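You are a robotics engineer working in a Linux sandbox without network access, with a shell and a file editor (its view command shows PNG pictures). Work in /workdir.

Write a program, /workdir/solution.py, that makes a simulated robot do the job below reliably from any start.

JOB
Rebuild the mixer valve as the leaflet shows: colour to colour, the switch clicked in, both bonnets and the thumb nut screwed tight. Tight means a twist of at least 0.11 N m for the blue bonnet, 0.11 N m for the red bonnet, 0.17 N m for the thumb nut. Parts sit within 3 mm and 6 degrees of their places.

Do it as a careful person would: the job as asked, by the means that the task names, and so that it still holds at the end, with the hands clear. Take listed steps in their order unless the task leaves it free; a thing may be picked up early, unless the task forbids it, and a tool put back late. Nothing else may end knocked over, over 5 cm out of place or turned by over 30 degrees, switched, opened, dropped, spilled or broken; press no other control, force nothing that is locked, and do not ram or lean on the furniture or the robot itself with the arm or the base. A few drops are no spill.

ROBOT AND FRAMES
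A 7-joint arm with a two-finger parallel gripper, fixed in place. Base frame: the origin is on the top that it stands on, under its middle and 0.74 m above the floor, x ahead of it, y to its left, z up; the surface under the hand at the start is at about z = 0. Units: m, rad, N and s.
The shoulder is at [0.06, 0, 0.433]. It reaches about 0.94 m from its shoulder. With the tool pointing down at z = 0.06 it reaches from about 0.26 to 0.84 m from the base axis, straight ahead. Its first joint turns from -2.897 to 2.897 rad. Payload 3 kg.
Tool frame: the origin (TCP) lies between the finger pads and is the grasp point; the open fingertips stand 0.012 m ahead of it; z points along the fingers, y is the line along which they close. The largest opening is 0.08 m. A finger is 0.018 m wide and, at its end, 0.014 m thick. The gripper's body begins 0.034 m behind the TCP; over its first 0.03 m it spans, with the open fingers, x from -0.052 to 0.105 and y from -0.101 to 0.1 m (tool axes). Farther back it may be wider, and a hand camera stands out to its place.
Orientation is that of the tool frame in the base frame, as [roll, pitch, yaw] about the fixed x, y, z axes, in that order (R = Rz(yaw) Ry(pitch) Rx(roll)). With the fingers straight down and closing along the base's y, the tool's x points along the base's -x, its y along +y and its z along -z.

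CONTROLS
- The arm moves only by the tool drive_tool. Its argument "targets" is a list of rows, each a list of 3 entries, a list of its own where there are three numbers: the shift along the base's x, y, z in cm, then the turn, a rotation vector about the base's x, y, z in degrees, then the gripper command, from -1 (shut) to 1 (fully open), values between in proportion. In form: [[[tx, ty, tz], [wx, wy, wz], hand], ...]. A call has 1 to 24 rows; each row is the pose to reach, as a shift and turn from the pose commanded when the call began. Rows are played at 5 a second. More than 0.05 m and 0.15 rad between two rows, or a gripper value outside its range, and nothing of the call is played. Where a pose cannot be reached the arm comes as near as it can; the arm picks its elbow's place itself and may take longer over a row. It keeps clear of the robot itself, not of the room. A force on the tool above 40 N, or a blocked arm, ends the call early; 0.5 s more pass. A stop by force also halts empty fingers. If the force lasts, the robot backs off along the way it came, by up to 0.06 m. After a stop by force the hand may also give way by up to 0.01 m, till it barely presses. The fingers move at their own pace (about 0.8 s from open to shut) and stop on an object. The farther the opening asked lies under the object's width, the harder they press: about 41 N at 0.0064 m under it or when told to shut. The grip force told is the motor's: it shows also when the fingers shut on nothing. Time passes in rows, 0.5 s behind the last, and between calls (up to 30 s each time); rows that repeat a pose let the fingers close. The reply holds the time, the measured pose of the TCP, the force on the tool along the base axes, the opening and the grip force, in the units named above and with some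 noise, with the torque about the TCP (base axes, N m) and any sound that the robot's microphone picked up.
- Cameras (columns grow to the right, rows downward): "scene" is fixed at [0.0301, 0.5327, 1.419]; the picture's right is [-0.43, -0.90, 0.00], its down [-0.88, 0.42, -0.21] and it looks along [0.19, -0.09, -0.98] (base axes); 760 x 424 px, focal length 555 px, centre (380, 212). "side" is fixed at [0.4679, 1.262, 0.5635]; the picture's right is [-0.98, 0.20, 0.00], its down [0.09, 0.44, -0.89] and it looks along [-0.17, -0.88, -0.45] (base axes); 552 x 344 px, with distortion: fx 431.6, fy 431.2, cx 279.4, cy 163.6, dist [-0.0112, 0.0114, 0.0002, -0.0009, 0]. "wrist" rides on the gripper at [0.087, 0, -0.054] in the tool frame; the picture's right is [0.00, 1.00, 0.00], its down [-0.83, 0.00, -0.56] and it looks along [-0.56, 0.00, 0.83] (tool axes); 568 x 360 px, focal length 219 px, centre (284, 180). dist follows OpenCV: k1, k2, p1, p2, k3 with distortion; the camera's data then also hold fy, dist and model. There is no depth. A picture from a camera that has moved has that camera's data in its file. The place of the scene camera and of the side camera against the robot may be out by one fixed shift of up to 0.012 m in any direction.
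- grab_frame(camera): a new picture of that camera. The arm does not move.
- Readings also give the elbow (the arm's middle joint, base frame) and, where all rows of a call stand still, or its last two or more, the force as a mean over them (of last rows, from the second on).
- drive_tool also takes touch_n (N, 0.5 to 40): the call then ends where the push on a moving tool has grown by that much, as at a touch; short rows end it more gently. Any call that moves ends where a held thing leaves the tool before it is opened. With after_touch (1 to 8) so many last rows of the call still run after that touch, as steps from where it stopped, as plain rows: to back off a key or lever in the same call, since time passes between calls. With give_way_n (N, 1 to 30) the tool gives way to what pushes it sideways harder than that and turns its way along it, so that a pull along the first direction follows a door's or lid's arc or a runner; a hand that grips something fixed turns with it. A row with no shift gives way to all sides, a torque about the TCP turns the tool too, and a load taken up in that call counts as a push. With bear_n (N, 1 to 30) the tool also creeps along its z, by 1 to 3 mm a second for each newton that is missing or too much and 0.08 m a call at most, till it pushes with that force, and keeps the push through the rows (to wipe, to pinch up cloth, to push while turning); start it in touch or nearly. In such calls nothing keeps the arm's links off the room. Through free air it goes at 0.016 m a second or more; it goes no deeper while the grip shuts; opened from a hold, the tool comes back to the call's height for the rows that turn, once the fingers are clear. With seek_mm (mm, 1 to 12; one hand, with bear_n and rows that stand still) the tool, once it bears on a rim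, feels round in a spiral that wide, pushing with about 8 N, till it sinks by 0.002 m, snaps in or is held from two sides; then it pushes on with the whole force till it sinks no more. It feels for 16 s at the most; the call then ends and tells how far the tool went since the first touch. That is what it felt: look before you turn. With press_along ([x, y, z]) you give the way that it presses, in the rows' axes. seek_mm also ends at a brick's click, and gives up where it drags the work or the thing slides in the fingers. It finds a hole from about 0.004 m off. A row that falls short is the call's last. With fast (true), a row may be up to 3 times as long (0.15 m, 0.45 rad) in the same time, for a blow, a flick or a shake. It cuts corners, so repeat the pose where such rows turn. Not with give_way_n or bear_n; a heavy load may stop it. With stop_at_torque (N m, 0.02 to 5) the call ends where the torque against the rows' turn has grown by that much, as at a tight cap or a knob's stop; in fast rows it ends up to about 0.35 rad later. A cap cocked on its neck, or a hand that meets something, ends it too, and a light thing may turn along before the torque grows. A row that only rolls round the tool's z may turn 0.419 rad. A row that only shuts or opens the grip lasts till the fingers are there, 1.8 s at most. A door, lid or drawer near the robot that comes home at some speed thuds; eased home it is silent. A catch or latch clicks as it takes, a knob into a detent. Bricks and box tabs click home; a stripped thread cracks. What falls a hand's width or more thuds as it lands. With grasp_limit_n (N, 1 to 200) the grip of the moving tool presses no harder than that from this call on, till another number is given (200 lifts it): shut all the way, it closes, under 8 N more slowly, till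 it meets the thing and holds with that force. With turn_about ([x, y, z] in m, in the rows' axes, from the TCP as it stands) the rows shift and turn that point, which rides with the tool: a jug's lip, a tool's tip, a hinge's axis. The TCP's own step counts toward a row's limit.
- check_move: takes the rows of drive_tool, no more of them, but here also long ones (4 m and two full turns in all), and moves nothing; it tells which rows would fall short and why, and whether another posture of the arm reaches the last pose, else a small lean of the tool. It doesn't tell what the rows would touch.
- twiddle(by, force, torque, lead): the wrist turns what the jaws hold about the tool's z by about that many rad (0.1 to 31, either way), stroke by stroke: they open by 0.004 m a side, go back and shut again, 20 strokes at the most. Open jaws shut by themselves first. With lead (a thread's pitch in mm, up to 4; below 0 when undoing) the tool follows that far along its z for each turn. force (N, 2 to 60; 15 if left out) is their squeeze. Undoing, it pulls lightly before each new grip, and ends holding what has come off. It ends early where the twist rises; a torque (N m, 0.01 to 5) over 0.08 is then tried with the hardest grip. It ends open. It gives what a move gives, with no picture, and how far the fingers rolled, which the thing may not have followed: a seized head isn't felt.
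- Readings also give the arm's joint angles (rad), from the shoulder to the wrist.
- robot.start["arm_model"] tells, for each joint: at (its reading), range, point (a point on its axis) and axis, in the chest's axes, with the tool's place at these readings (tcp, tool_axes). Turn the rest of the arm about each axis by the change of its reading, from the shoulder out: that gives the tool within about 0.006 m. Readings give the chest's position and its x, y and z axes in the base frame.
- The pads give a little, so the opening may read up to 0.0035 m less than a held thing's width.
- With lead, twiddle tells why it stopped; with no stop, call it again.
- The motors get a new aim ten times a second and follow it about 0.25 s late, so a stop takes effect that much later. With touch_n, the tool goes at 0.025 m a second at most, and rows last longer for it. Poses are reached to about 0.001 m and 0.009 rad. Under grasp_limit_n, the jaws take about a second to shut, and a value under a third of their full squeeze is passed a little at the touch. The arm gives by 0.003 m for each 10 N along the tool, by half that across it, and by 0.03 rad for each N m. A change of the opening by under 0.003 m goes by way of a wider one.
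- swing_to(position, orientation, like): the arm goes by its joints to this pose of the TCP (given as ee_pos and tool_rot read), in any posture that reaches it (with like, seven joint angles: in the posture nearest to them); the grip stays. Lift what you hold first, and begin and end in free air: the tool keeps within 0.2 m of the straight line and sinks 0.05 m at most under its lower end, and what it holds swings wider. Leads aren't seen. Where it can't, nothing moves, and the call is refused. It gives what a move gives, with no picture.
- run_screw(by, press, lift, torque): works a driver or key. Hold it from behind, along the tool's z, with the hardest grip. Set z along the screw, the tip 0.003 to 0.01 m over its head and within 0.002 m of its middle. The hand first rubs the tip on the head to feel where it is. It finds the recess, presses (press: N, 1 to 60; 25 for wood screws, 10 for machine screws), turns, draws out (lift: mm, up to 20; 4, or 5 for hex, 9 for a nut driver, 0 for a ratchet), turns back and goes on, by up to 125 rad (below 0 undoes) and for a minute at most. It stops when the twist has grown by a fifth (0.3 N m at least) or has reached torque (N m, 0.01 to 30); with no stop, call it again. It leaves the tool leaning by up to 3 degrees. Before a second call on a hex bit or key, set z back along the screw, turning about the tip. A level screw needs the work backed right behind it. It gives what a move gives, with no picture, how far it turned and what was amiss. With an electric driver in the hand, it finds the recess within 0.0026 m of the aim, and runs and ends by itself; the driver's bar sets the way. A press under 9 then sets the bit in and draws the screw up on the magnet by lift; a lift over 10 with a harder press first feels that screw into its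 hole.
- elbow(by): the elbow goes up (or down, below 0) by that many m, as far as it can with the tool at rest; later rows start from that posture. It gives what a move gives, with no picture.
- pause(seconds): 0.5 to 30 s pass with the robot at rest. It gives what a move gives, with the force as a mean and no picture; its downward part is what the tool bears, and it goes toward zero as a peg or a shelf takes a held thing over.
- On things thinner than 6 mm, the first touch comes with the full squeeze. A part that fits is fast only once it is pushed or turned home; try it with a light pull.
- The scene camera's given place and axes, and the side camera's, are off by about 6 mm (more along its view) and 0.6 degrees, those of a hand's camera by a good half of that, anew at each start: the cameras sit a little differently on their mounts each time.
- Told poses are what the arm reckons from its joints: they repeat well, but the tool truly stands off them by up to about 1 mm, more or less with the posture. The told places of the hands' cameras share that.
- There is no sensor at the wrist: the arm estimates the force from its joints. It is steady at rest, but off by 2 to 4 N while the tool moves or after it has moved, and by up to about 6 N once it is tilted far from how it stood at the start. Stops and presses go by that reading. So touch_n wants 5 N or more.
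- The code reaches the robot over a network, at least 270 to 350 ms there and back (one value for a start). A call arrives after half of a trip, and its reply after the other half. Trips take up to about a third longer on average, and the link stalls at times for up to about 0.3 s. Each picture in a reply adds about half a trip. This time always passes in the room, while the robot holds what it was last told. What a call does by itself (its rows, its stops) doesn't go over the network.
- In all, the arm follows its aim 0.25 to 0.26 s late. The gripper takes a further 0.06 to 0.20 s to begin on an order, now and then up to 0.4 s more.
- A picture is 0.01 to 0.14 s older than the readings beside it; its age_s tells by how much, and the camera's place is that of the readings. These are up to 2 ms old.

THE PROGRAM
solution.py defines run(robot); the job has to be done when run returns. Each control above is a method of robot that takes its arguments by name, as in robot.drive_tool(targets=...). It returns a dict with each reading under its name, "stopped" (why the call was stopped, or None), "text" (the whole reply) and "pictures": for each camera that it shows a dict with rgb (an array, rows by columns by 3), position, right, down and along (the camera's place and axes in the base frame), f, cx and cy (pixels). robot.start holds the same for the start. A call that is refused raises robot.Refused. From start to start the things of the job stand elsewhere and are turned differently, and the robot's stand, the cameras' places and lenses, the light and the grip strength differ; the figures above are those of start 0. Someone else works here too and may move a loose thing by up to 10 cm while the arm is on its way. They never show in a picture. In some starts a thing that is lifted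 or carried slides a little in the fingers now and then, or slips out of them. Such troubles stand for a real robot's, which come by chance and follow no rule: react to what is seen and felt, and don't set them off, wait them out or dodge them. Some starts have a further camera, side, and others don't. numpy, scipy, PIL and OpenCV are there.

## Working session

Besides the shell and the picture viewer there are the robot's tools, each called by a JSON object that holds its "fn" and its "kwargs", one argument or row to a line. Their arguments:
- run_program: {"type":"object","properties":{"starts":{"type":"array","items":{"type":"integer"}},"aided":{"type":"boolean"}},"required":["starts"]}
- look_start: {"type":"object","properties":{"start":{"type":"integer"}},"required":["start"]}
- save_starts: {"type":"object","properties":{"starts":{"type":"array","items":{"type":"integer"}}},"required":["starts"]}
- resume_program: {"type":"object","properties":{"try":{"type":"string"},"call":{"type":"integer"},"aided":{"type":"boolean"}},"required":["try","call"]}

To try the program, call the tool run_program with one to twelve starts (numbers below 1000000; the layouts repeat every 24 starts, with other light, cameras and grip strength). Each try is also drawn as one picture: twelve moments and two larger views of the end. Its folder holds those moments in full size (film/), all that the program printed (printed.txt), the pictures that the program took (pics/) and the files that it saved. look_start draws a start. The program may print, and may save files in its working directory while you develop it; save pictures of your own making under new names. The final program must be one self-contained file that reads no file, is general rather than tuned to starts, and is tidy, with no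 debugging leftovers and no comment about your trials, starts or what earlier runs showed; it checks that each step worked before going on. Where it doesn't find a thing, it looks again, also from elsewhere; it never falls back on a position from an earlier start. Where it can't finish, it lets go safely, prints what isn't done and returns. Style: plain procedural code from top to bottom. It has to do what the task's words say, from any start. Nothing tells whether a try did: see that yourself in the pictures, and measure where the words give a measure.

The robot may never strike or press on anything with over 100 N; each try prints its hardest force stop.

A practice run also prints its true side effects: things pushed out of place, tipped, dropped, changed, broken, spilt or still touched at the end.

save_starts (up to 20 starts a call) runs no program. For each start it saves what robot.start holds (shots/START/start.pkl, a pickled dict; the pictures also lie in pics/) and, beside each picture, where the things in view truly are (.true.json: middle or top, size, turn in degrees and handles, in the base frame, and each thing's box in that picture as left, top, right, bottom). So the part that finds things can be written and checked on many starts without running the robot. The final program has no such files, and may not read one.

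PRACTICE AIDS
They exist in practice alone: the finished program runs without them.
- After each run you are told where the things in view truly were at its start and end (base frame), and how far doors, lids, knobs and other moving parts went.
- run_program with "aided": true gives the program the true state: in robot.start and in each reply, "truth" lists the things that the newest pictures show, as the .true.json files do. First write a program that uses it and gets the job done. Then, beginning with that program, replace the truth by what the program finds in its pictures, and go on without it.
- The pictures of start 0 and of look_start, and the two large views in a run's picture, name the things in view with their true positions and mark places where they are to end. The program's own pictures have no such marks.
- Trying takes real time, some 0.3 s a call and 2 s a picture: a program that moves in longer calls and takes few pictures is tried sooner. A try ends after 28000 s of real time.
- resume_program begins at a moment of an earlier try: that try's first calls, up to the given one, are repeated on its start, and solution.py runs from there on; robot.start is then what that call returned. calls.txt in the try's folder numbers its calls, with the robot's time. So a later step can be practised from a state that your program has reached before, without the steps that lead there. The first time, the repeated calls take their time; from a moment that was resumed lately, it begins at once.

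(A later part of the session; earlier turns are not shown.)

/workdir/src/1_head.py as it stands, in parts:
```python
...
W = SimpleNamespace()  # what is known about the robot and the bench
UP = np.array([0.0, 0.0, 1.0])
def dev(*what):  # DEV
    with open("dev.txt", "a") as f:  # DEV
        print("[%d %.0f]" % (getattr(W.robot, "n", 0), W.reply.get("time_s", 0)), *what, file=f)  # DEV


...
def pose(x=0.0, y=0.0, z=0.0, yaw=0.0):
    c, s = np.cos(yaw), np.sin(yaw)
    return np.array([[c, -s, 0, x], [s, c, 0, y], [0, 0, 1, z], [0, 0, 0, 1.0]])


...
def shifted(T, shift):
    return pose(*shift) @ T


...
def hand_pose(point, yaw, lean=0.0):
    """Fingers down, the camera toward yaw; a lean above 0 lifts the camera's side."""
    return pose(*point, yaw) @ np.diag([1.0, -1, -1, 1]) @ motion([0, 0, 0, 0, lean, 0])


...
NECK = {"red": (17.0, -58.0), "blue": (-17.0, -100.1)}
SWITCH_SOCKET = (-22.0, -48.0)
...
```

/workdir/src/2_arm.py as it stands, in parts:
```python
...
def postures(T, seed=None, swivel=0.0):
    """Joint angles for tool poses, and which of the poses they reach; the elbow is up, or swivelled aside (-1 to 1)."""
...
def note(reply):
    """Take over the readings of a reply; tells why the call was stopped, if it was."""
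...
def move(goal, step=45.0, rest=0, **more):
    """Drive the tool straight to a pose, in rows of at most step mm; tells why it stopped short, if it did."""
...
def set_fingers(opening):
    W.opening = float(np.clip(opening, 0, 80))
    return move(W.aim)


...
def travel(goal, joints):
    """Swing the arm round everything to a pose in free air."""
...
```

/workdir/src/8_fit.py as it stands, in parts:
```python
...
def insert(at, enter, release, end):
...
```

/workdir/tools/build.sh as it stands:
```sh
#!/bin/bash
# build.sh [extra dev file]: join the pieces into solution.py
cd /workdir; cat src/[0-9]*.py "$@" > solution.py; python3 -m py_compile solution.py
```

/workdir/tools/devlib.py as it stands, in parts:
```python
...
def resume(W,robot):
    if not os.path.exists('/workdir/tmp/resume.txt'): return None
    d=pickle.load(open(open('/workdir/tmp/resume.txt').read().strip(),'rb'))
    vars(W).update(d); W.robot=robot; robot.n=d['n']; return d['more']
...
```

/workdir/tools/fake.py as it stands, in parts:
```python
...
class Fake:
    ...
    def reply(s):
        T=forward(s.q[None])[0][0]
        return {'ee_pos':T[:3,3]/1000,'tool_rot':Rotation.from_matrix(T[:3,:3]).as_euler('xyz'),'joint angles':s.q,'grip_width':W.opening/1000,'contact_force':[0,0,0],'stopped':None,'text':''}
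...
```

{"fn": "resume_program", "kwargs": {
  "try": "016_start0",
  "call": 384,
  "aided": true
}}

```text
start 0: the program ran to its end; ended at 787 s after 24 calls; force stops 0; side effects: valve core red is still touched; picture: runs/018_start0/film.png
truly, at the start (base frame, m): ceramic sleeve middle [0.301, 0.427, 0.015], turned -117.0 degrees; white piston middle [0.533, 0.554, 0.009], turned -100.0 degrees; flow spring middle [0.543, 0.612, 0.009], turned -104.0 degrees; steel core middle [0.519, 0.367, 0.015], turned -145.0 degrees; brass tube middle [0.625, 0.456, 0.019], turned -106.0 degrees; blue coil middle [0.519, 0.29, 0.016], turned -161.0 degrees; ceramic sleeve middle [0.238, 0.389, 0.015], turned -104.0 degrees; white piston middle [0.165, 0.292, 0.009], turned -166.0 degrees; steel core middle [0.193, 0.382, 0.015], turned -135.0 degrees; brass tube middle [0.153, 0.21, 0.019], turned -132.0 degrees; red coil middle [0.478, 0.203, 0.016], turned -158.0 degrees; steel yoke middle [0.629, 0.377, 0.009], turned -145.0 degrees; cola tile middle [0.284, 0.05, 0.014], turned -133.0 degrees; blue bonnet middle [0.434, 0.453, 0.02], turned -151.0 degrees; red bonnet middle [0.298, 0.201, 0.02], turned -102.0 degrees; thumb nut middle [0.588, 0.649, 0.007], turned -164.0 degrees
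truly, at the end (base frame, m): steel core middle [0.391, 0.283, 0.106], turned -87.0 degrees; brass tube middle [0.625, 0.456, 0.019], turned -106.0 degrees; blue coil middle [0.519, 0.29, 0.016], turned -161.0 degrees; steel core middle [0.422, 0.312, 0.127], turned -120.0 degrees; brass tube middle [0.153, 0.21, 0.019], turned -132.0 degrees; red coil middle [0.478, 0.203, 0.016], turned -158.0 degrees; steel yoke middle [0.629, 0.377, 0.009], turned -145.0 degrees; cola tile middle [0.284, 0.05, 0.014], turned -133.0 degrees; blue bonnet middle [0.35, 0.381, 0.113], turned 167.0 degrees; red bonnet middle [0.356, 0.327, 0.113], turned -143.0 degrees; thumb nut middle [0.588, 0.649, 0.007], turned -164.0 degrees; micro switch middle [0.39, 0.348, 0.101], turned 46.0 degrees; leaflet middle [0.654, 0.179, 0.133], turned -138.0 degrees
```

```bash
cd /workdir; cat $(ls -d runs/* | tail -1)/dev.txt | grep -v -e there -e between -e shut -e "in hand"| cut -c1-420
```

```text
[385 764] drive_tool [20. -0. 88.] [ 0.7   0.22  0.    2.58 -0.01  0.34  0.19] room 41 [(array([23., -2., 16.]), 20), (array([  93., -213.,  -75.]), 0)]
[386 766] swing_to [  63. -166.   60.] [ 1.09  0.27  0.01  2.65 -0.02  0.22  0.59] room 41 [(array([23., -2., 16.]), 20), (array([  93., -213.,  -75.]), 0)]
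[387 768] swing_to [  93. -212.    8.] [ 1.23  0.44  0.01  2.63 -0.02  0.07  0.73] room 98 [(array([23., -2., 16.]), 20), (array([  93., -213.,  -75.]), 0)]
[389 770] drive_tool [  93. -212.  -33.] [ 1.24  0.59 -0.01  2.58 -0.02 -0.02  0.73] room 99 [(array([23., -2., 16.]), 20), (array([  93., -213.,  -75.]), 0)]
[390 773] drive_tool [  93. -212.  -58.] [ 1.25  0.67 -0.01  2.54 -0.02 -0.06  0.73] room 99 [(array([23., -2., 16.]), 20), (array([  93., -213.,  -75.]), 0)]
[392 775] drive_tool [  93. -212.  -57.] [ 1.25  0.67 -0.01  2.54 -0.02 -0.06  0.73] room 99 [(array([23., -2., 16.]), 20), (array([  93., -213.,  -75.]), 1)]
[394 778] drive_tool [  93. -212.    8.] [ 1.25  0.44 -0.01  2.63 -0.01  0.07  0.73] room 99 [(array([23., -2., 16.]), 20), (array([  93., -213.,  -10.]), 1)]
[394 778]   plans [(5, 4.8, 7.5), (4, 4.0, 6.6), (11, 4.9, 6.3), (6, 3.9, 6.1)]
[395 781] swing_to [  21. -119.  109.] [ 0.99  0.17 -0.02  2.58  0.    0.39  0.32] room 91 [(array([23., -2., 16.]), 20), (array([  21., -120.,   92.]), 1)]
[396 784] swing_to [-20.   0.  84.] [ 0.7   0.31  0.01  2.46 -0.    0.37 -0.07] room 35 [(array([23., -2., 16.]), 20), (array([-19.,  -1.,  66.]), 1)]
[397 786] drive_tool [-20.  -0.  54.] [ 0.69  0.39  0.01  2.45  0.    0.29 -0.08] room 27 [(array([23., -2., 16.]), 20), (array([-19.,  -1.,  37.]), 0)]
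[398 786]   valve [-0.13 -0.32 -0.72  0.19] match 0.50
[398 786] [(array([23., -2., 16.]), 20), (array([-19.,  -1.,  37.]), 0)]
```

```bash
cd /workdir; cat > dev/a2.py <<'E'
def extra(): return [x[:150] for x in W.reply["text"].split("chest axes")[1].split("\n")[1:]]
def run(robot):
    import sys; sys.path.insert(0,'/workdir/tools')
    from devlib import Rec,checkpoint,resume,truth_of
    robot=Rec(robot); more=resume(W,robot)
    def over(at,z,yaw,op):
        T=W.valve.pose@hand_pose((*at,z),yaw); set_fingers(op); H=shifted(T,UP*50); travel(H,postures([H])[0][0]); move(T,10); return T
    T=over(SWITCH_SOCKET,24,-np.pi/2+0*np.pi,22) if 0 else over(SWITCH_SOCKET,24,np.pi/2,22)
    set_fingers(0); dev('shut',W.width,W.force,extra())
    for dz in (1,2,3,4,5,0,-1,-2,-3,-4,0,1,2,3,4,5,0,-2,-4,-6,-8,-10,0):
        st=move(shifted(T,UP*dz),1); dev(dz,(W.tool-T)[2,3].round(1),W.force,extra())
    set_fingers(22); move(shifted(T,UP*50),15)
    T=over(NECK['blue'],41,0,38)
    for tq in (0.11,0.15,0.2,0.3,0.45,0.7,1.0,1.5):
        st=note(robot.twiddle(by=3,force=15,torque=tq,lead=2)); dev('tq',tq,(W.tool-T)[:3,3],W.reply['ft_torque'],extra())
E
tools/build.sh dev/a2.py
```

```text
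(no output)
```

{"fn": "resume_program", "kwargs": {
  "try": "016_start0",
  "call": 384
}}

```text
start 0: the program ran to its end; ended at 1003 s after 41 calls; force stops 0; side effects: none; picture: runs/019_start0/film.png
truly, at the start (base frame, m): ceramic sleeve middle [0.301, 0.427, 0.015], turned -117.0 degrees; white piston middle [0.533, 0.554, 0.009], turned -100.0 degrees; flow spring middle [0.543, 0.612, 0.009], turned -104.0 degrees; steel core middle [0.519, 0.367, 0.015], turned -145.0 degrees; brass tube middle [0.625, 0.456, 0.019], turned -106.0 degrees; blue coil middle [0.519, 0.29, 0.016], turned -161.0 degrees; ceramic sleeve middle [0.238, 0.389, 0.015], turned -104.0 degrees; white piston middle [0.165, 0.292, 0.009], turned -166.0 degrees; steel core middle [0.193, 0.382, 0.015], turned -135.0 degrees; brass tube middle [0.153, 0.21, 0.019], turned -132.0 degrees; red coil middle [0.478, 0.203, 0.016], turned -158.0 degrees; steel yoke middle [0.629, 0.377, 0.009], turned -145.0 degrees; cola tile middle [0.284, 0.05, 0.014], turned -133.0 degrees; blue bonnet middle [0.434, 0.453, 0.02], turned -151.0 degrees; red bonnet middle [0.298, 0.201, 0.02], turned -102.0 degrees; thumb nut middle [0.588, 0.649, 0.007], turned -164.0 degrees
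truly, at the end (base frame, m): steel core middle [0.391, 0.283, 0.106], turned -87.0 degrees; brass tube middle [0.625, 0.456, 0.019], turned -106.0 degrees; blue coil middle [0.519, 0.29, 0.016], turned -161.0 degrees; steel core middle [0.193, 0.382, 0.015], turned -135.0 degrees; brass tube middle [0.153, 0.21, 0.019], turned -132.0 degrees; red coil middle [0.478, 0.203, 0.016], turned -158.0 degrees; steel yoke middle [0.629, 0.377, 0.009], turned -145.0 degrees; cola tile middle [0.284, 0.05, 0.014], turned -133.0 degrees; blue bonnet middle [0.35, 0.381, 0.113], turned 164.0 degrees; red bonnet middle [0.356, 0.327, 0.113], turned -143.0 degrees; thumb nut middle [0.588, 0.649, 0.007], turned -164.0 degrees; micro switch middle [0.39, 0.348, 0.101], turned 46.0 degrees; leaflet middle [0.654, 0.179, 0.133], turned -138.0 degrees
```

```bash
cd /workdir; cat $(ls -d runs/* | tail -1)/dev.txt | cut -c1-420
```

```text
[389 771] shut 10.8 [-3.8 -3.5 10. ] []
[390 772] 1 4.0 [-2.1 -2.6  5.9] []
[391 774] 2 4.1 [-1.4 -1.9  4.3] []
[392 775] 3 4.1 [-0.1 -1.3  0.7] []
[393 776] 4 4.1 [ 0.2 -0.9  0.7] []
[394 777] 5 4.1 [ 0.2 -0.9 -2.6] []
[395 779] 0 4.1 [-1.9 -3.9  7.9] []
[396 780] -1 4.1 [-2.4 -4.9 10.4] []
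[397 782] -2 4.1 [-3.3 -5.6 12.7] []
[398 783] -3 4.1 [-4.1 -6.2 15.3] []
[399 784] -4 4.1 [-4.9 -7.4 17.7] []
[400 786] 0 4.1 [-2.7 -5.2 10. ] []
[401 787] 1 4.1 [-2.1 -4.6  7.4] []
[402 788] 2 4.1 [-1.2 -3.7  4.7] []
[403 790] 3 4.1 [-0.2 -2.4  2.7] []
[404 791] 4 4.1 [-0.1 -1.8  0.1] []
[405 792] 5 4.1 [ 0.2 -1.4 -1.9] []
[406 794] 0 4.1 [-2.7 -3.3  7.9] []
[407 796] -2 4.1 [-3.5 -5.5 12.8] []
[408 797] -4 4.1 [-3.8 -7.4 17.8] []
[409 799] -6 4.1 [-5.5 -8.1 22.8] []
[410 800] -8 4.1 [-7.1 -9.6 28.2] []
[411 801] -10 4.1 [ -8.5 -10.3  33.2] []
[412 804] 0 4.1 [-3.4 -3.7 10.1] []
[418 827] tq 0.11 [ 0.31 -0.24 -0.21] [0.14, 0.08, 0.18] ['fingers rolled: 0.035', 'strokes: 2', 'stopped: the twist at the wrist rose to the torque asked for']
[419 841] tq 0.15 [ 0.21 -0.44 -0.41] [0.03, -0.03, 0.19] ['fingers rolled: 0.035', 'strokes: 2', 'stopped: the twist at the wrist rose to the torque asked for']
[420 884] tq 0.2 [-0.09 -0.54 -0.21] [0.16, 0.15, 0.3] ['fingers rolled: 3.002', 'strokes: 5']
[421 905] tq 0.3 [ 0.31 -0.14 -0.01] [-0.16, 0.0, 0.24] ['fingers rolled: 3.002', 'strokes: 3']
[422 925] tq 0.45 [0.41 0.76 0.29] [0.06, 0.24, 0.21] ['fingers rolled: 3.002', 'strokes: 2']
[423 952] tq 0.7 [0.41 0.26 0.69] [0.01, -0.02, 0.19] ['fingers rolled: 3.002', 'strokes: 3']
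[424 978] tq 1.0 [ 0.51 -0.54  0.79] [-0.13, -0.03, 0.18] ['fingers rolled: 3.002', 'strokes: 3']
[425 1003] tq 1.5 [ 0.51 -0.14  0.89] [0.04, -0.03, 0.34] ['fingers rolled: 3.002', 'strokes: 3']
```

```bash
cd /workdir; ls; ls src tools dev tmp; wc -l src/*.py; cat tmp/resume.txt
```

```text
__pycache__
dev
pics
runs
shots
solution.py
src
start0
tmp
tools
dev:
a1.py
a2.py
survey.py

src:
1_head.py
2_arm.py
3_see.py
4_room.py
5_survey.py
6_grasp.py
7_take.py
8_fit.py
9_run.py

tmp:
a.png
all_scene.png
all_side.png
all_wrist.png
b.png
ba0.py
ba1.py
ba2.py
found.pkl
layouts.pkl
o0.txt
o1.txt
resume.txt
t1.py
t10.py
t11.py
t12.py
t13.py
t14.py
t15.py
t16.py
t17.py
t2.py
t3.py
t4.py
t5.py
t6.py
t7.py
t8.py
t9.py

tools:
__pycache__
build.sh
cam.py
data.py
dev.py
devlib.py
eng0.py
fake.py
rec.py
truth.py
zoom.py
  258 src/1_head.py
  208 src/2_arm.py
  162 src/3_see.py
  146 src/4_room.py
  203 src/5_survey.py
   81 src/6_grasp.py
  116 src/7_take.py
   66 src/8_fit.py
    8 src/9_run.py
 1248 total
/workdir/runs/016_start0/ck_10.pkl
```

```bash
cd /workdir; cat src/1_head.py src/2_arm.py
```

```text
"""Rebuild the mixer valve as its leaflet shows.

The hand camera finds the valve body, the leaflet and the loose parts by fitting their
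known shapes to the edges in its pictures. Each part is then fetched, measured in the
fingers, fitted by touch and looked at again. Lengths are in mm, poses are 4 x 4 matrices.
"""
import itertools
from types import SimpleNamespace

import cv2
import numpy as np
from scipy.optimize import least_squares, linear_sum_assignment
from scipy.spatial.transform import Rotation

W = SimpleNamespace()  # what is known about the robot and the bench
UP = np.array([0.0, 0.0, 1.0])


def dev(*what):  # DEV
    with open("dev.txt", "a") as f:  # DEV
        print("[%d %.0f]" % (getattr(W.robot, "n", 0), W.reply.get("time_s", 0)), *what, file=f)  # DEV


class Trouble(Exception):
    """A step did not work."""


class NoWay(Trouble):
    """The arm can't get there; nothing has moved."""


# ---------------------------------------------------------------- poses

def pose(x=0.0, y=0.0, z=0.0, yaw=0.0):
    c, s = np.cos(yaw), np.sin(yaw)
    return np.array([[c, -s, 0, x], [s, c, 0, y], [0, 0, 1, z], [0, 0, 0, 1.0]])


def motion(six):
    """The pose for a shift (first three numbers) and a rotation vector (last three)."""
    T = pose(*six[:3])
    T[:3, :3] = cv2.Rodrigues(np.array(six[3:], float))[0]
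    return T


def inverse(T):
    return np.linalg.inv(T)


def carry(T, points):
    return np.asarray(points) @ T[:3, :3].T + T[:3, 3]


def shifted(T, shift):
    return pose(*shift) @ T


def yaw_of(T):
    return np.arctan2(T[1, 0], T[0, 0])


def turn_between(A, B):
    return Rotation.from_matrix(B[:3, :3] @ A[:3, :3].T).as_rotvec()


def apart(A, B):
    return np.linalg.norm(A[:3, 3] - B[:3, 3])


def unit(v):
    return v / np.linalg.norm(v, axis=-1, keepdims=True)


def hand_pose(point, yaw, lean=0.0):
    """Fingers down, the camera toward yaw; a lean above 0 lifts the camera's side."""
    return pose(*point, yaw) @ np.diag([1.0, -1, -1, 1]) @ motion([0, 0, 0, 0, lean, 0])


# ---------------------------------------------------------------- shapes

def rod(radius, z0, z1, bore=0.0, x=0.0, y=0.0):
    return ("rod", x, y, z0, z1, radius, bore)


def box(x0, x1, y0, y1, z0, z1):
    return ("box", np.array([x0, y0, z0], float), np.array([x1, y1, z1], float))


def socket(x, y, half_x, half_y, height, wall=3.0):
    x0, x1, y0, y1 = x - half_x, x + half_x, y - half_y, y + half_y
    return [box(x0 - wall, x0, y0 - wall, y1 + wall, 0, height), box(x1, x1 + wall, y0 - wall, y1 + wall, 0, height),
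            box(x0, x1, y0 - wall, y0, 0, height), box(x0, x1, y1, y1 + wall, 0, height)]


# The valve's frame lies on its top face at the foot of the stud, x toward the red side.
DECK = 90.0
RING = {"red": (19.5, 0.0), "blue": (-19.5, 0.0)}
NECK = {"red": (17.0, -58.0), "blue": (-17.0, -100.1)}
SWITCH_SOCKET = (-22.0, -48.0)
TILE_SOCKET = (0.0, -133.1)
VALVE_MARKS = ([rod(14.9, 0, 7, 6.65, *at) for at in RING.values()]
               + [rod(13.1, 0, 10.55, 10.0, *at) for at in NECK.values()]
               + [rod(19.3, -0.1, 0.05, 0, *at) for at in NECK.values()]
               + socket(*SWITCH_SOCKET, 6.45, 14.5, 6.5) + socket(*TILE_SOCKET, 22.5, 5.5, 7.7))
VALVE_BLOCK, VALVE_STUD = [box(-38, 38, -144, 22, -30, 0)], [rod(3.5, 0, 62)]
VALVE = VALVE_MARKS + VALVE_BLOCK + VALVE_STUD + [
    box(-30, 30, -30, 10, -DECK, -30), box(-60, 60, -48, 28, -DECK, 6 - DECK), rod(17, 25 - DECK, -30, 0, 0, -110)]

# The leaflet's frame lies in the middle of its lower edge, z up the sheet, y into it.
LEAFLET_HALF, LEAFLET_HEIGHT, LEAFLET_LEAN = 215.0, 300.0, np.radians(30)
LEAFLET = [box(-LEAFLET_HALF, LEAFLET_HALF, 0, 3, 0, LEAFLET_HEIGHT)]

PLATE = [box(-187, 157, -122, 222, 68, 100), rod(135, 0, 68)]
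COLUMN = [rod(78, 100, 430, 0, 60, 0), box(-95, 60, -95, 95, 100, 240), rod(35, 100, 1500, 0, -140, 172)]

SHAPES = {
    "switch": [box(-14, 14, -6, 6, 0, 22), box(-4, 4, -3.5, 3.5, 22, 23)],
    "sleeve": [rod(9.5, 0, 30, 6.7)],
    "piston": [rod(6, 0, 18)],
    "spring": [rod(5.8, 0, 18, 4.2)],
    "bonnet": [rod(16.3, 0, 8), rod(13.5, 8, 40)],
    "core": [rod(6, 0, 30)],
    "tube": [rod(8.4, 0, 32), rod(4.2, 32, 38)],
    "coil": [rod(15, 0, 32, 9)],
    "yoke": [box(-39, 39, -13, 13, 12, 17), box(-39, -36, -13, 13, 0, 12), box(36, 39, -13, 13, 0, 12),
             rod(5.2, 16.9, 17.05, 0, -19.5), rod(5.2, 16.9, 17.05, 0, 19.5), rod(3.4, 16.9, 17.05)],
    "nut": [rod(12.5, 4, 14, 3), rod(8, 0, 4)],
    "tile": [box(-22, 22, -5, 5, 0, 28)],
}

# For each part: how many there are, its look (red, blue, brightness, hollow top; see tint_of), the slack of
# those numbers, and how clearly its outline shows.
LOOKS = {
    "switch": (1, (0.29, -0.12, -0.58, 0), (0.06, 0.1, 0.3, 1), 0.6),
    "sleeve": (2, (0.40, 0.02, -0.13, 1.65), (0.05, 0.04, 0.2, 0.4), 0.62),
    "piston": (2, (0.26, 0.09, 0.52, -0.13), (0.04, 0.04, 0.16, 0.08), 0.52),
    "spring": (2, (0.23, 0.11, 0.06, 0.33), (0.04, 0.04, 0.22, 0.2), 0.3),
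    "red bonnet": (1, (1.24, 0.03, -0.34, -0.03), (0.2, 0.07, 0.25, 0.1), 0.68),
    "blue bonnet": (1, (-0.14, 0.63, -0.2, -0.03), (0.12, 0.12, 0.25, 0.1), 0.62),
    "core": (2, (0.14, 0.08, 0.02, -0.2), (0.06, 0.05, 0.3, 0.2), 0.5),
    "tube": (2, (0.42, -0.84, -0.44, -0.14), (0.08, 0.18, 0.3, 0.3), 0.6),
    "red coil": (1, (1.15, -0.02, -0.64, 1.55), (0.22, 0.07, 0.25, 0.4), 0.72),
    "blue coil": (1, (-0.11, 0.61, -0.54, 1.55), (0.12, 0.13, 0.25, 0.4), 0.68),
    "yoke": (1, (0.26, 0.13, 0.18, 0), (0.04, 0.04, 0.4, 1), 0.58),
    "nut": (1, (0.48, -0.79, -0.19, 0.8), (0.08, 0.2, 0.45, 0.45), 0.66),
    "tile": (1, (0.53, -0.08, -0.5, 0), (0.1, 0.08, 0.2, 1), 0.6),
}
# For each kind of part: the TCP's height over its foot when it is held for fitting, and its width there.
HOLDS = {"switch": (23.5, 12), "sleeve": (28, 19), "piston": (21, 12), "spring": (22, 12), "bonnet": (38, 27),
         "core": (33, 12), "tube": (32, 17), "coil": (30, 30), "yoke": (16, 26), "nut": (15.5, 25), "tile": (25, 10)}
SLIGHT = ("piston", "spring", "core")  # small and grey, so the most easily mistaken
SURE = 22.0


def kind_of(name):
    return name.split()[-1]


def shape_of(name):
    return SHAPES[kind_of(name)]


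def is_round(part):
    return part.shape[0][0] == "rod"


def finger_shape(opening):
    g = opening / 2
    right = [(9, g, g + 14, -7, 12), (10, g + 4, g + 21, -20, -7), (11, g + 11, g + 27, -34, -20)]
    return ([box(-x, x, y0, y1, z0, z1) for x, y0, y1, z0, z1 in right]
            + [box(-x, x, -y1, -y0, z0, z1) for x, y0, y1, z0, z1 in right])


PALM = [box(-21, 21, -101, 101, -60, -34), box(-27, 27, -102, 102, -105, -60), box(-52, -27, -16, 16, -82, -44),
        box(72, 104, -15, 15, -80, -49), box(27, 72, -5, 5, -92, -68), box(-36, 36, -88, 100, -138, -105)]


def distance_to(shape, P):
    """How far the points lie outside a shape (below 0: inside); bores count as filled."""
    best = np.full(len(P), np.inf)
    for solid in shape:
        if solid[0] == "box":
            d = np.maximum(solid[1] - P, P - solid[2])
        else:
            _, x, y, z0, z1, radius, _ = solid
            d = np.c_[np.hypot(P[:, 0] - x, P[:, 1] - y) - radius, np.maximum(z0 - P[:, 2], P[:, 2] - z1)]
        best = np.minimum(best, np.linalg.norm(np.maximum(d, 0), axis=1) + np.minimum(d.max(1), 0))
    return best


def skin(shape, step):
    """Points all over the outside of a shape."""
    points = []
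    for solid in shape:
        if solid[0] == "box":
            axes = [np.linspace(a, b, int((b - a) / step) + 2) for a, b in zip(solid[1], solid[2])]
            grid = np.stack(np.meshgrid(*axes), -1).reshape(-1, 3)
            points.append(grid[((grid == solid[1]) | (grid == solid[2])).any(1)])
        else:
            _, x, y, z0, z1, radius, _ = solid
            a, z = np.meshgrid(np.linspace(0, 2 * np.pi, int(6.3 * radius / step) + 7)[1:],
                               np.linspace(z0, z1, int((z1 - z0) / step) + 2))
            points.append(np.c_[x + radius * np.cos(a.ravel()), y + radius * np.sin(a.ravel()), z.ravel()])
    return np.vstack(points)


def hidden_by(shape, P, eye, skip=0.12):
    """Which points have a solid of the shape between them and the eye."""
    D = eye - P
    D[np.abs(D) < 1e-9] = 1e-9
    hidden = np.zeros(len(P), bool)
    for solid in shape:
        if solid[0] == "box":
            a, b = (solid[1] + skip - P) / D, (solid[2] - skip - P) / D
            hidden |= np.maximum(np.minimum(a, b).max(1), 0) < np.minimum(np.maximum(a, b).min(1), 1)
            continue
        _, x, y, z0, z1, radius, bore = solid
        if z1 - z0 < 2 * skip:
            continue
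        a, b = (z0 + skip - P[:, 2]) / D[:, 2], (z1 - skip - P[:, 2]) / D[:, 2]
        px, py = P[:, 0] - x, P[:, 1] - y
        dd = D[:, 0] ** 2 + D[:, 1] ** 2
        middle = -(px * D[:, 0] + py * D[:, 1]) / dd
        miss = px ** 2 + py ** 2 - middle ** 2 * dd
        outer = np.sqrt(np.maximum((radius - skip) ** 2 - miss, 0) / dd)
        inner = np.sqrt(np.maximum((bore + skip) ** 2 * (bore > 0) - miss, 0) / dd)
        enter = np.maximum(np.maximum(np.minimum(a, b), middle - outer), 0)
        leave = np.minimum(np.minimum(np.maximum(a, b), middle + outer), 1)
        hidden |= (enter < leave) & ((enter < middle - inner) | (leave > middle + inner))
    return hidden


def edges_of(shape, eye, step):
    """Points on the rims, corners and flanks of a shape as seen from the eye, with their tangents."""
    points, tangents, lines = [], [], []
    for solid in shape:
        if solid[0] == "box":
            corners = [np.where(k, solid[2], solid[1]) for k in itertools.product((0, 1), repeat=3)]
            lines += [(corners[i], corners[i | k]) for i in range(8) for k in (1, 2, 4) if not i & k]
            continue
        _, x, y, z0, z1, radius, bore = solid
        for r, z in itertools.product((radius, bore), (z0, z1) if z1 - z0 > 0.5 else (z1,)):
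            a = np.linspace(0, 2 * np.pi, int(6.3 * r / step), endpoint=False)
            points.append(np.c_[x + r * np.cos(a), y + r * np.sin(a), z + 0 * a])
            tangents.append(np.c_[-np.sin(a), np.cos(a), 0 * a])
        reach = np.hypot(eye[0] - x, eye[1] - y)
        if reach > radius:
            for a in np.arctan2(eye[1] - y, eye[0] - x) + np.arccos(radius / reach) * np.array([-1, 1]):
                foot = np.array([x + radius * np.cos(a), y + radius * np.sin(a), z0])
                lines.append((foot, foot + UP * (z1 - z0)))
    for a, b in lines:
        count = int(np.linalg.norm(b - a) / step) - 1
        if count > 1:
            points.append(a + (b - a) * (np.arange(count)[:, None] + 1) / (count + 1))
            tangents.append(np.tile(unit(b - a), (count, 1)))
    return np.vstack(points), np.vstack(tangents)


# ---------------------------------------------------------------- the arm's model

def learn_arm(start):
    model, chest = start["arm_model"], np.array(start["chest position"])
    W.joint_zero = np.array(model["at"])
    W.joint_range = np.array(model["range"]) + [0.06, -0.06]
    W.joint_range[3, 0] = 0.52  # the elbow never straightens fully
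    W.joint_points = (np.array(model["point"]) + chest) * 1000
    W.joint_axes = unit(np.array(model["axis"]))
    W.tool_zero = pose(*(np.array(model["tcp"]) + chest) * 1000)
    W.tool_zero[:3, :3] = Rotation.from_matrix(np.array(model["tool_axes"]).T).as_matrix()
    W.shoulder = W.joint_points[0]


def forward(Q):
    """Tool poses, joint places and joint axes for rows of joint angles."""
    R, t = np.tile(np.eye(3), (len(Q), 1, 1)), np.zeros((len(Q), 3))
    points, axes = [], []
    for j, (point, axis) in enumerate(zip(W.joint_points, W.joint_axes)):
        points.append(R @ point + t)
        axes.append(R @ axis)
        K, a = np.cross(np.eye(3), axis), (Q[:, j] - W.joint_zero[j])[:, None, None]
        R = R @ (np.eye(3) + np.sin(a) * K + (1 - np.cos(a)) * (K @ K))
        t = points[-1] - R @ point
    T = np.tile(np.eye(4), (len(Q), 1, 1))
    T[:, :3, :3], T[:, :3, 3] = R, t
    return T @ W.tool_zero, np.stack(points, 1), np.stack(axes, 1)


def bearing(point):
    return np.arctan2(point[..., 1] - W.shoulder[1], point[..., 0] - W.shoulder[0])


def span(point):
    return np.hypot(point[..., 1] - W.shoulder[1], point[..., 0] - W.shoulder[0])


def postures(T, seed=None, swivel=0.0):
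    """Joint angles for tool poses, and which of the poses they reach; the elbow is up, or swivelled aside (-1 to 1)."""
    T = np.array(T)
    aside = np.outer(np.broadcast_to(swivel, len(T)), [1.5, 0, -0.8, 0, 0.9, 0, 0])
    if seed is None:
        Q = np.tile([0, 0.5, 0, 2.1, 0, 0.6, 0], (len(T), 1))
        Q[:, 0], Q[:, 1] = bearing(T[:, :3, 3]), 0.5 + 0.8 * np.abs(swivel)
        Q[:, 6] = (Q[:, 0] + np.pi - np.arctan2(T[:, 0, 1], -T[:, 1, 1]) + 3.93) % (2 * np.pi) - 3.93
        Q += aside
    else:
        Q = np.broadcast_to(seed, (len(T), 7)).copy()
    for step in range(45 if seed is None else 20):
        now, points, axes = forward(Q)
        turn = Rotation.from_matrix(T[:, :3, :3] @ now[:, :3, :3].transpose(0, 2, 1)).as_rotvec()
        error = np.c_[(T - now)[:, :3, 3] / 200, turn]
        J = np.concatenate([np.cross(axes, now[:, None, :3, 3] - points) / 200, axes], 2)
        back = J @ np.linalg.inv(J.transpose(0, 2, 1) @ J + 4e-4 * np.eye(6))
        ease = (aside - Q) * [0, 0, 0.5, 0, 0.05, 0, 0] * (seed is None and step < 35)
        change = ease + np.einsum("nij,nj->ni", back, error - np.einsum("nij,ni->nj", J, ease))
        change *= np.minimum(1, 0.4 / (np.abs(change).max(1, keepdims=True) + 1e-9))
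        Q = np.clip(Q + change, *W.joint_range.T)
    return Q, (np.linalg.norm(error, axis=1) < 0.004) & (np.abs(Q[:, 2]) < 1.0)


def hand_points(opening):
    points = [skin(finger_shape(opening), 7), skin(PALM, 11)]
    if W.held is not None:
        points.append(carry(W.grip, skin(W.held.shape, 7)))
    return np.vstack(points)


def room_round(cloud, things, radii=0.0, enough=30.0):
    """For each row of points, or of balls with those radii, its least distance from the things."""
    flat = cloud.reshape(-1, 3).astype(np.float32)
    radii = np.broadcast_to(radii, cloud.shape[:2]).ravel()
    low, room = flat[:, 2] - radii, np.full(len(flat), enough)
    for thing in things:
        lo, hi = bounds(thing)
        near = np.flatnonzero(low < hi[2] + enough)
        for k in (0, 1):
            near = near[np.abs(flat[near, k] - (lo[k] + hi[k]) / 2) - radii[near] < (hi[k] - lo[k]) / 2 + enough]
        if len(near):
            gap = distance_to(thing.shape, carry(inverse(thing.pose), flat[near])) - radii[near] - thing.berth
            room[near] = np.minimum(room[near], gap)
    return room.reshape(cloud.shape[:2]).min(1)


def clouds(T, points):
    return points @ T[:, :3, :3].transpose(0, 2, 1) + T[:, None, :3, 3]


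def clearance(T, Q, points, things, enough=30.0):
    """For each pose, the least room between the hand or wrist and the bench, the stand or the things."""
    T = np.array(T)
    _, joints, axes = forward(Q)
    wrist, elbow, across = joints[:, 5], joints[:, 3], axes[:, 5]
    balls = [(T[:, :3, 3] - T[:, :3, 2] * back, 46) for back in (145, 180, 220)]
    balls += [(wrist + across * side, 56) for side in (-55, 0, 55)]
    balls += [(wrist + (elbow - wrist) * k + across * side, 52) for k in (0.2, 0.4, 0.7) for side in (-45, 45)]
    cloud = np.concatenate([clouds(T, points), np.stack([centre for centre, _ in balls], 1)], 1)
    radii = np.r_[np.zeros(len(points)), [radius for _, radius in balls]]
    return np.minimum((cloud[..., 2] - radii).min(1) + 4, room_round(cloud, W.stand + things, radii, enough))


def bounds(thing):
    corners = carry(thing.pose, thing.hull)
    return corners.min(0), corners.max(0)


def make_thing(name, shape, T, berth=0.0, **more):
    """Something in the room; the hand gives it a further berth of so many mm."""
    return SimpleNamespace(name=name, shape=shape, pose=T, berth=berth, hull=skin(shape, 1e4 if berth else 6), **more)


def all_things(but=None):
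    return [t for t in W.fixtures + W.fitted + W.loose if t is not but and t is not W.held]


# ---------------------------------------------------------------- moving

def read_pose(reply):
    T = pose(*np.array(reply["ee_pos"]) * 1000)
    T[:3, :3] = Rotation.from_euler("xyz", reply["tool_rot"]).as_matrix()
    return T


def note(reply):
    """Take over the readings of a reply; tells why the call was stopped, if it was."""
    W.tool = W.aim = shifted(read_pose(reply), W.bias)
    W.joints = np.array(reply["joint angles"])
    W.width = reply["grip_width"] * 1000
    W.force = np.array(reply["contact_force"])
    W.reply = reply
    return reply["stopped"]


def move(goal, step=45.0, rest=0, **more):
    """Drive the tool straight to a pose, in rows of at most step mm; tells why it stopped short, if it did."""
    start, stopped = W.aim, None
    shift, turn = (goal - start)[:3, 3], turn_between(start, goal)
    count = min(int(max(np.linalg.norm(shift) / step, np.linalg.norm(turn) / 0.14)) + 1, 24 - rest)
    rows = [[list(shift / 10 * k), list(np.degrees(turn) * k), W.opening / 40 - 1] for k in np.arange(1, count + 1) / count]
    stopped = note(W.robot.drive_tool(targets=rows + rows[-1:] * rest, **more))
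    if not stopped and "bear_n" not in more:
        W.aim = goal
    return stopped


def set_fingers(opening):
    W.opening = float(np.clip(opening, 0, 80))
    return move(W.aim)


def swing_is_clear(a, b, points, things, margin):
    count = int(np.abs((b - a) * [1, 1, 0.5, 0.8, 0.4, 0.4, 0.2]).sum() * 30) + 4
    Q = a + (b - a) * np.linspace(0, 1, count)[:, None]
    T = forward(Q)[0]
    path = T[:, :3, 3]
    off_line = np.linalg.norm(path - np.linspace(path[0], path[-1], count), axis=1)
    if off_line.max() > 150 or path[:, 2].min() < min(path[0, 2], path[-1, 2]) - 35:
        return False
    room = clearance(T, Q, points, things)
    from_ends = np.abs(Q - a).max(1), np.abs(Q - b).max(1)
    needed = np.minimum(room[0] + 25 * from_ends[0], room[-1] + 25 * from_ends[1]) - 2
    return bool((room >= np.minimum(needed, margin)).all())


def plan_swings(goal):
    """Joint angles to pass on the way to a posture, with room all along."""
    points, things = hand_points(max(W.opening, W.width)), all_things()
    if swing_is_clear(W.joints, goal, points, things, 18):
        return [goal]
    seeds, raised = [], []
    for share, height in itertools.product((0, 0.25, 0.5, 0.75, 1), (150, 200, 260, 350)):
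        seeds.append(W.joints + (goal - W.joints) * share)
        T = forward(seeds[-1][None])[0][0]
        out = np.clip(span(T[:3, 3]), 150 + height * 0.5, 820 - height * 0.3)
        T[:2, 3] = W.shoulder[:2] + unit(T[:2, 3] - W.shoulder[:2]) * out
        T[2, 3] = max(T[2, 3], height)
        raised.append(T)
    Q, reached = postures(raised, np.array(seeds))
    vias = list(Q[reached & (clearance(raised, Q, points, things) > 18)])
    nodes = [W.joints] + vias + [goal]
    routes = [(0, *middle, len(nodes) - 1) for n in (1, 2) for middle in itertools.permutations(range(1, len(nodes) - 1), n)]
    routes.sort(key=lambda route: sum(1 + np.linalg.norm(nodes[i] - nodes[j]) for i, j in itertools.pairwise(route)))
    clear = {}
    for route in routes:
        for leg in sorted(itertools.pairwise(route), key=lambda leg: clear.get(leg, True)):
            if leg not in clear:
                clear[leg] = swing_is_clear(nodes[leg[0]], nodes[leg[1]], points, things, 18)
            if not clear[leg]:
                break
        else:
            return [nodes[i] for i in route[1:]]
    raise NoWay("no clear way for the arm")


def travel(goal, joints):
    """Swing the arm round everything to a pose in free air."""
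    legs = plan_swings(joints)
    for q in legs:
        T = goal if q is legs[-1] else forward(q[None])[0][0]
        try:
            stopped = note(W.robot.swing_to(position=list((T[:3, 3] - W.bias) / 1000), like=list(q),
                                            orientation=list(Rotation.from_matrix(T[:3, :3]).as_euler("xyz"))))
        except W.robot.Refused as refusal:
            raise NoWay(f"the arm can't swing there: {refusal}")
        if stopped:
            raise Trouble(f"the arm stopped on its way: {stopped}")
```

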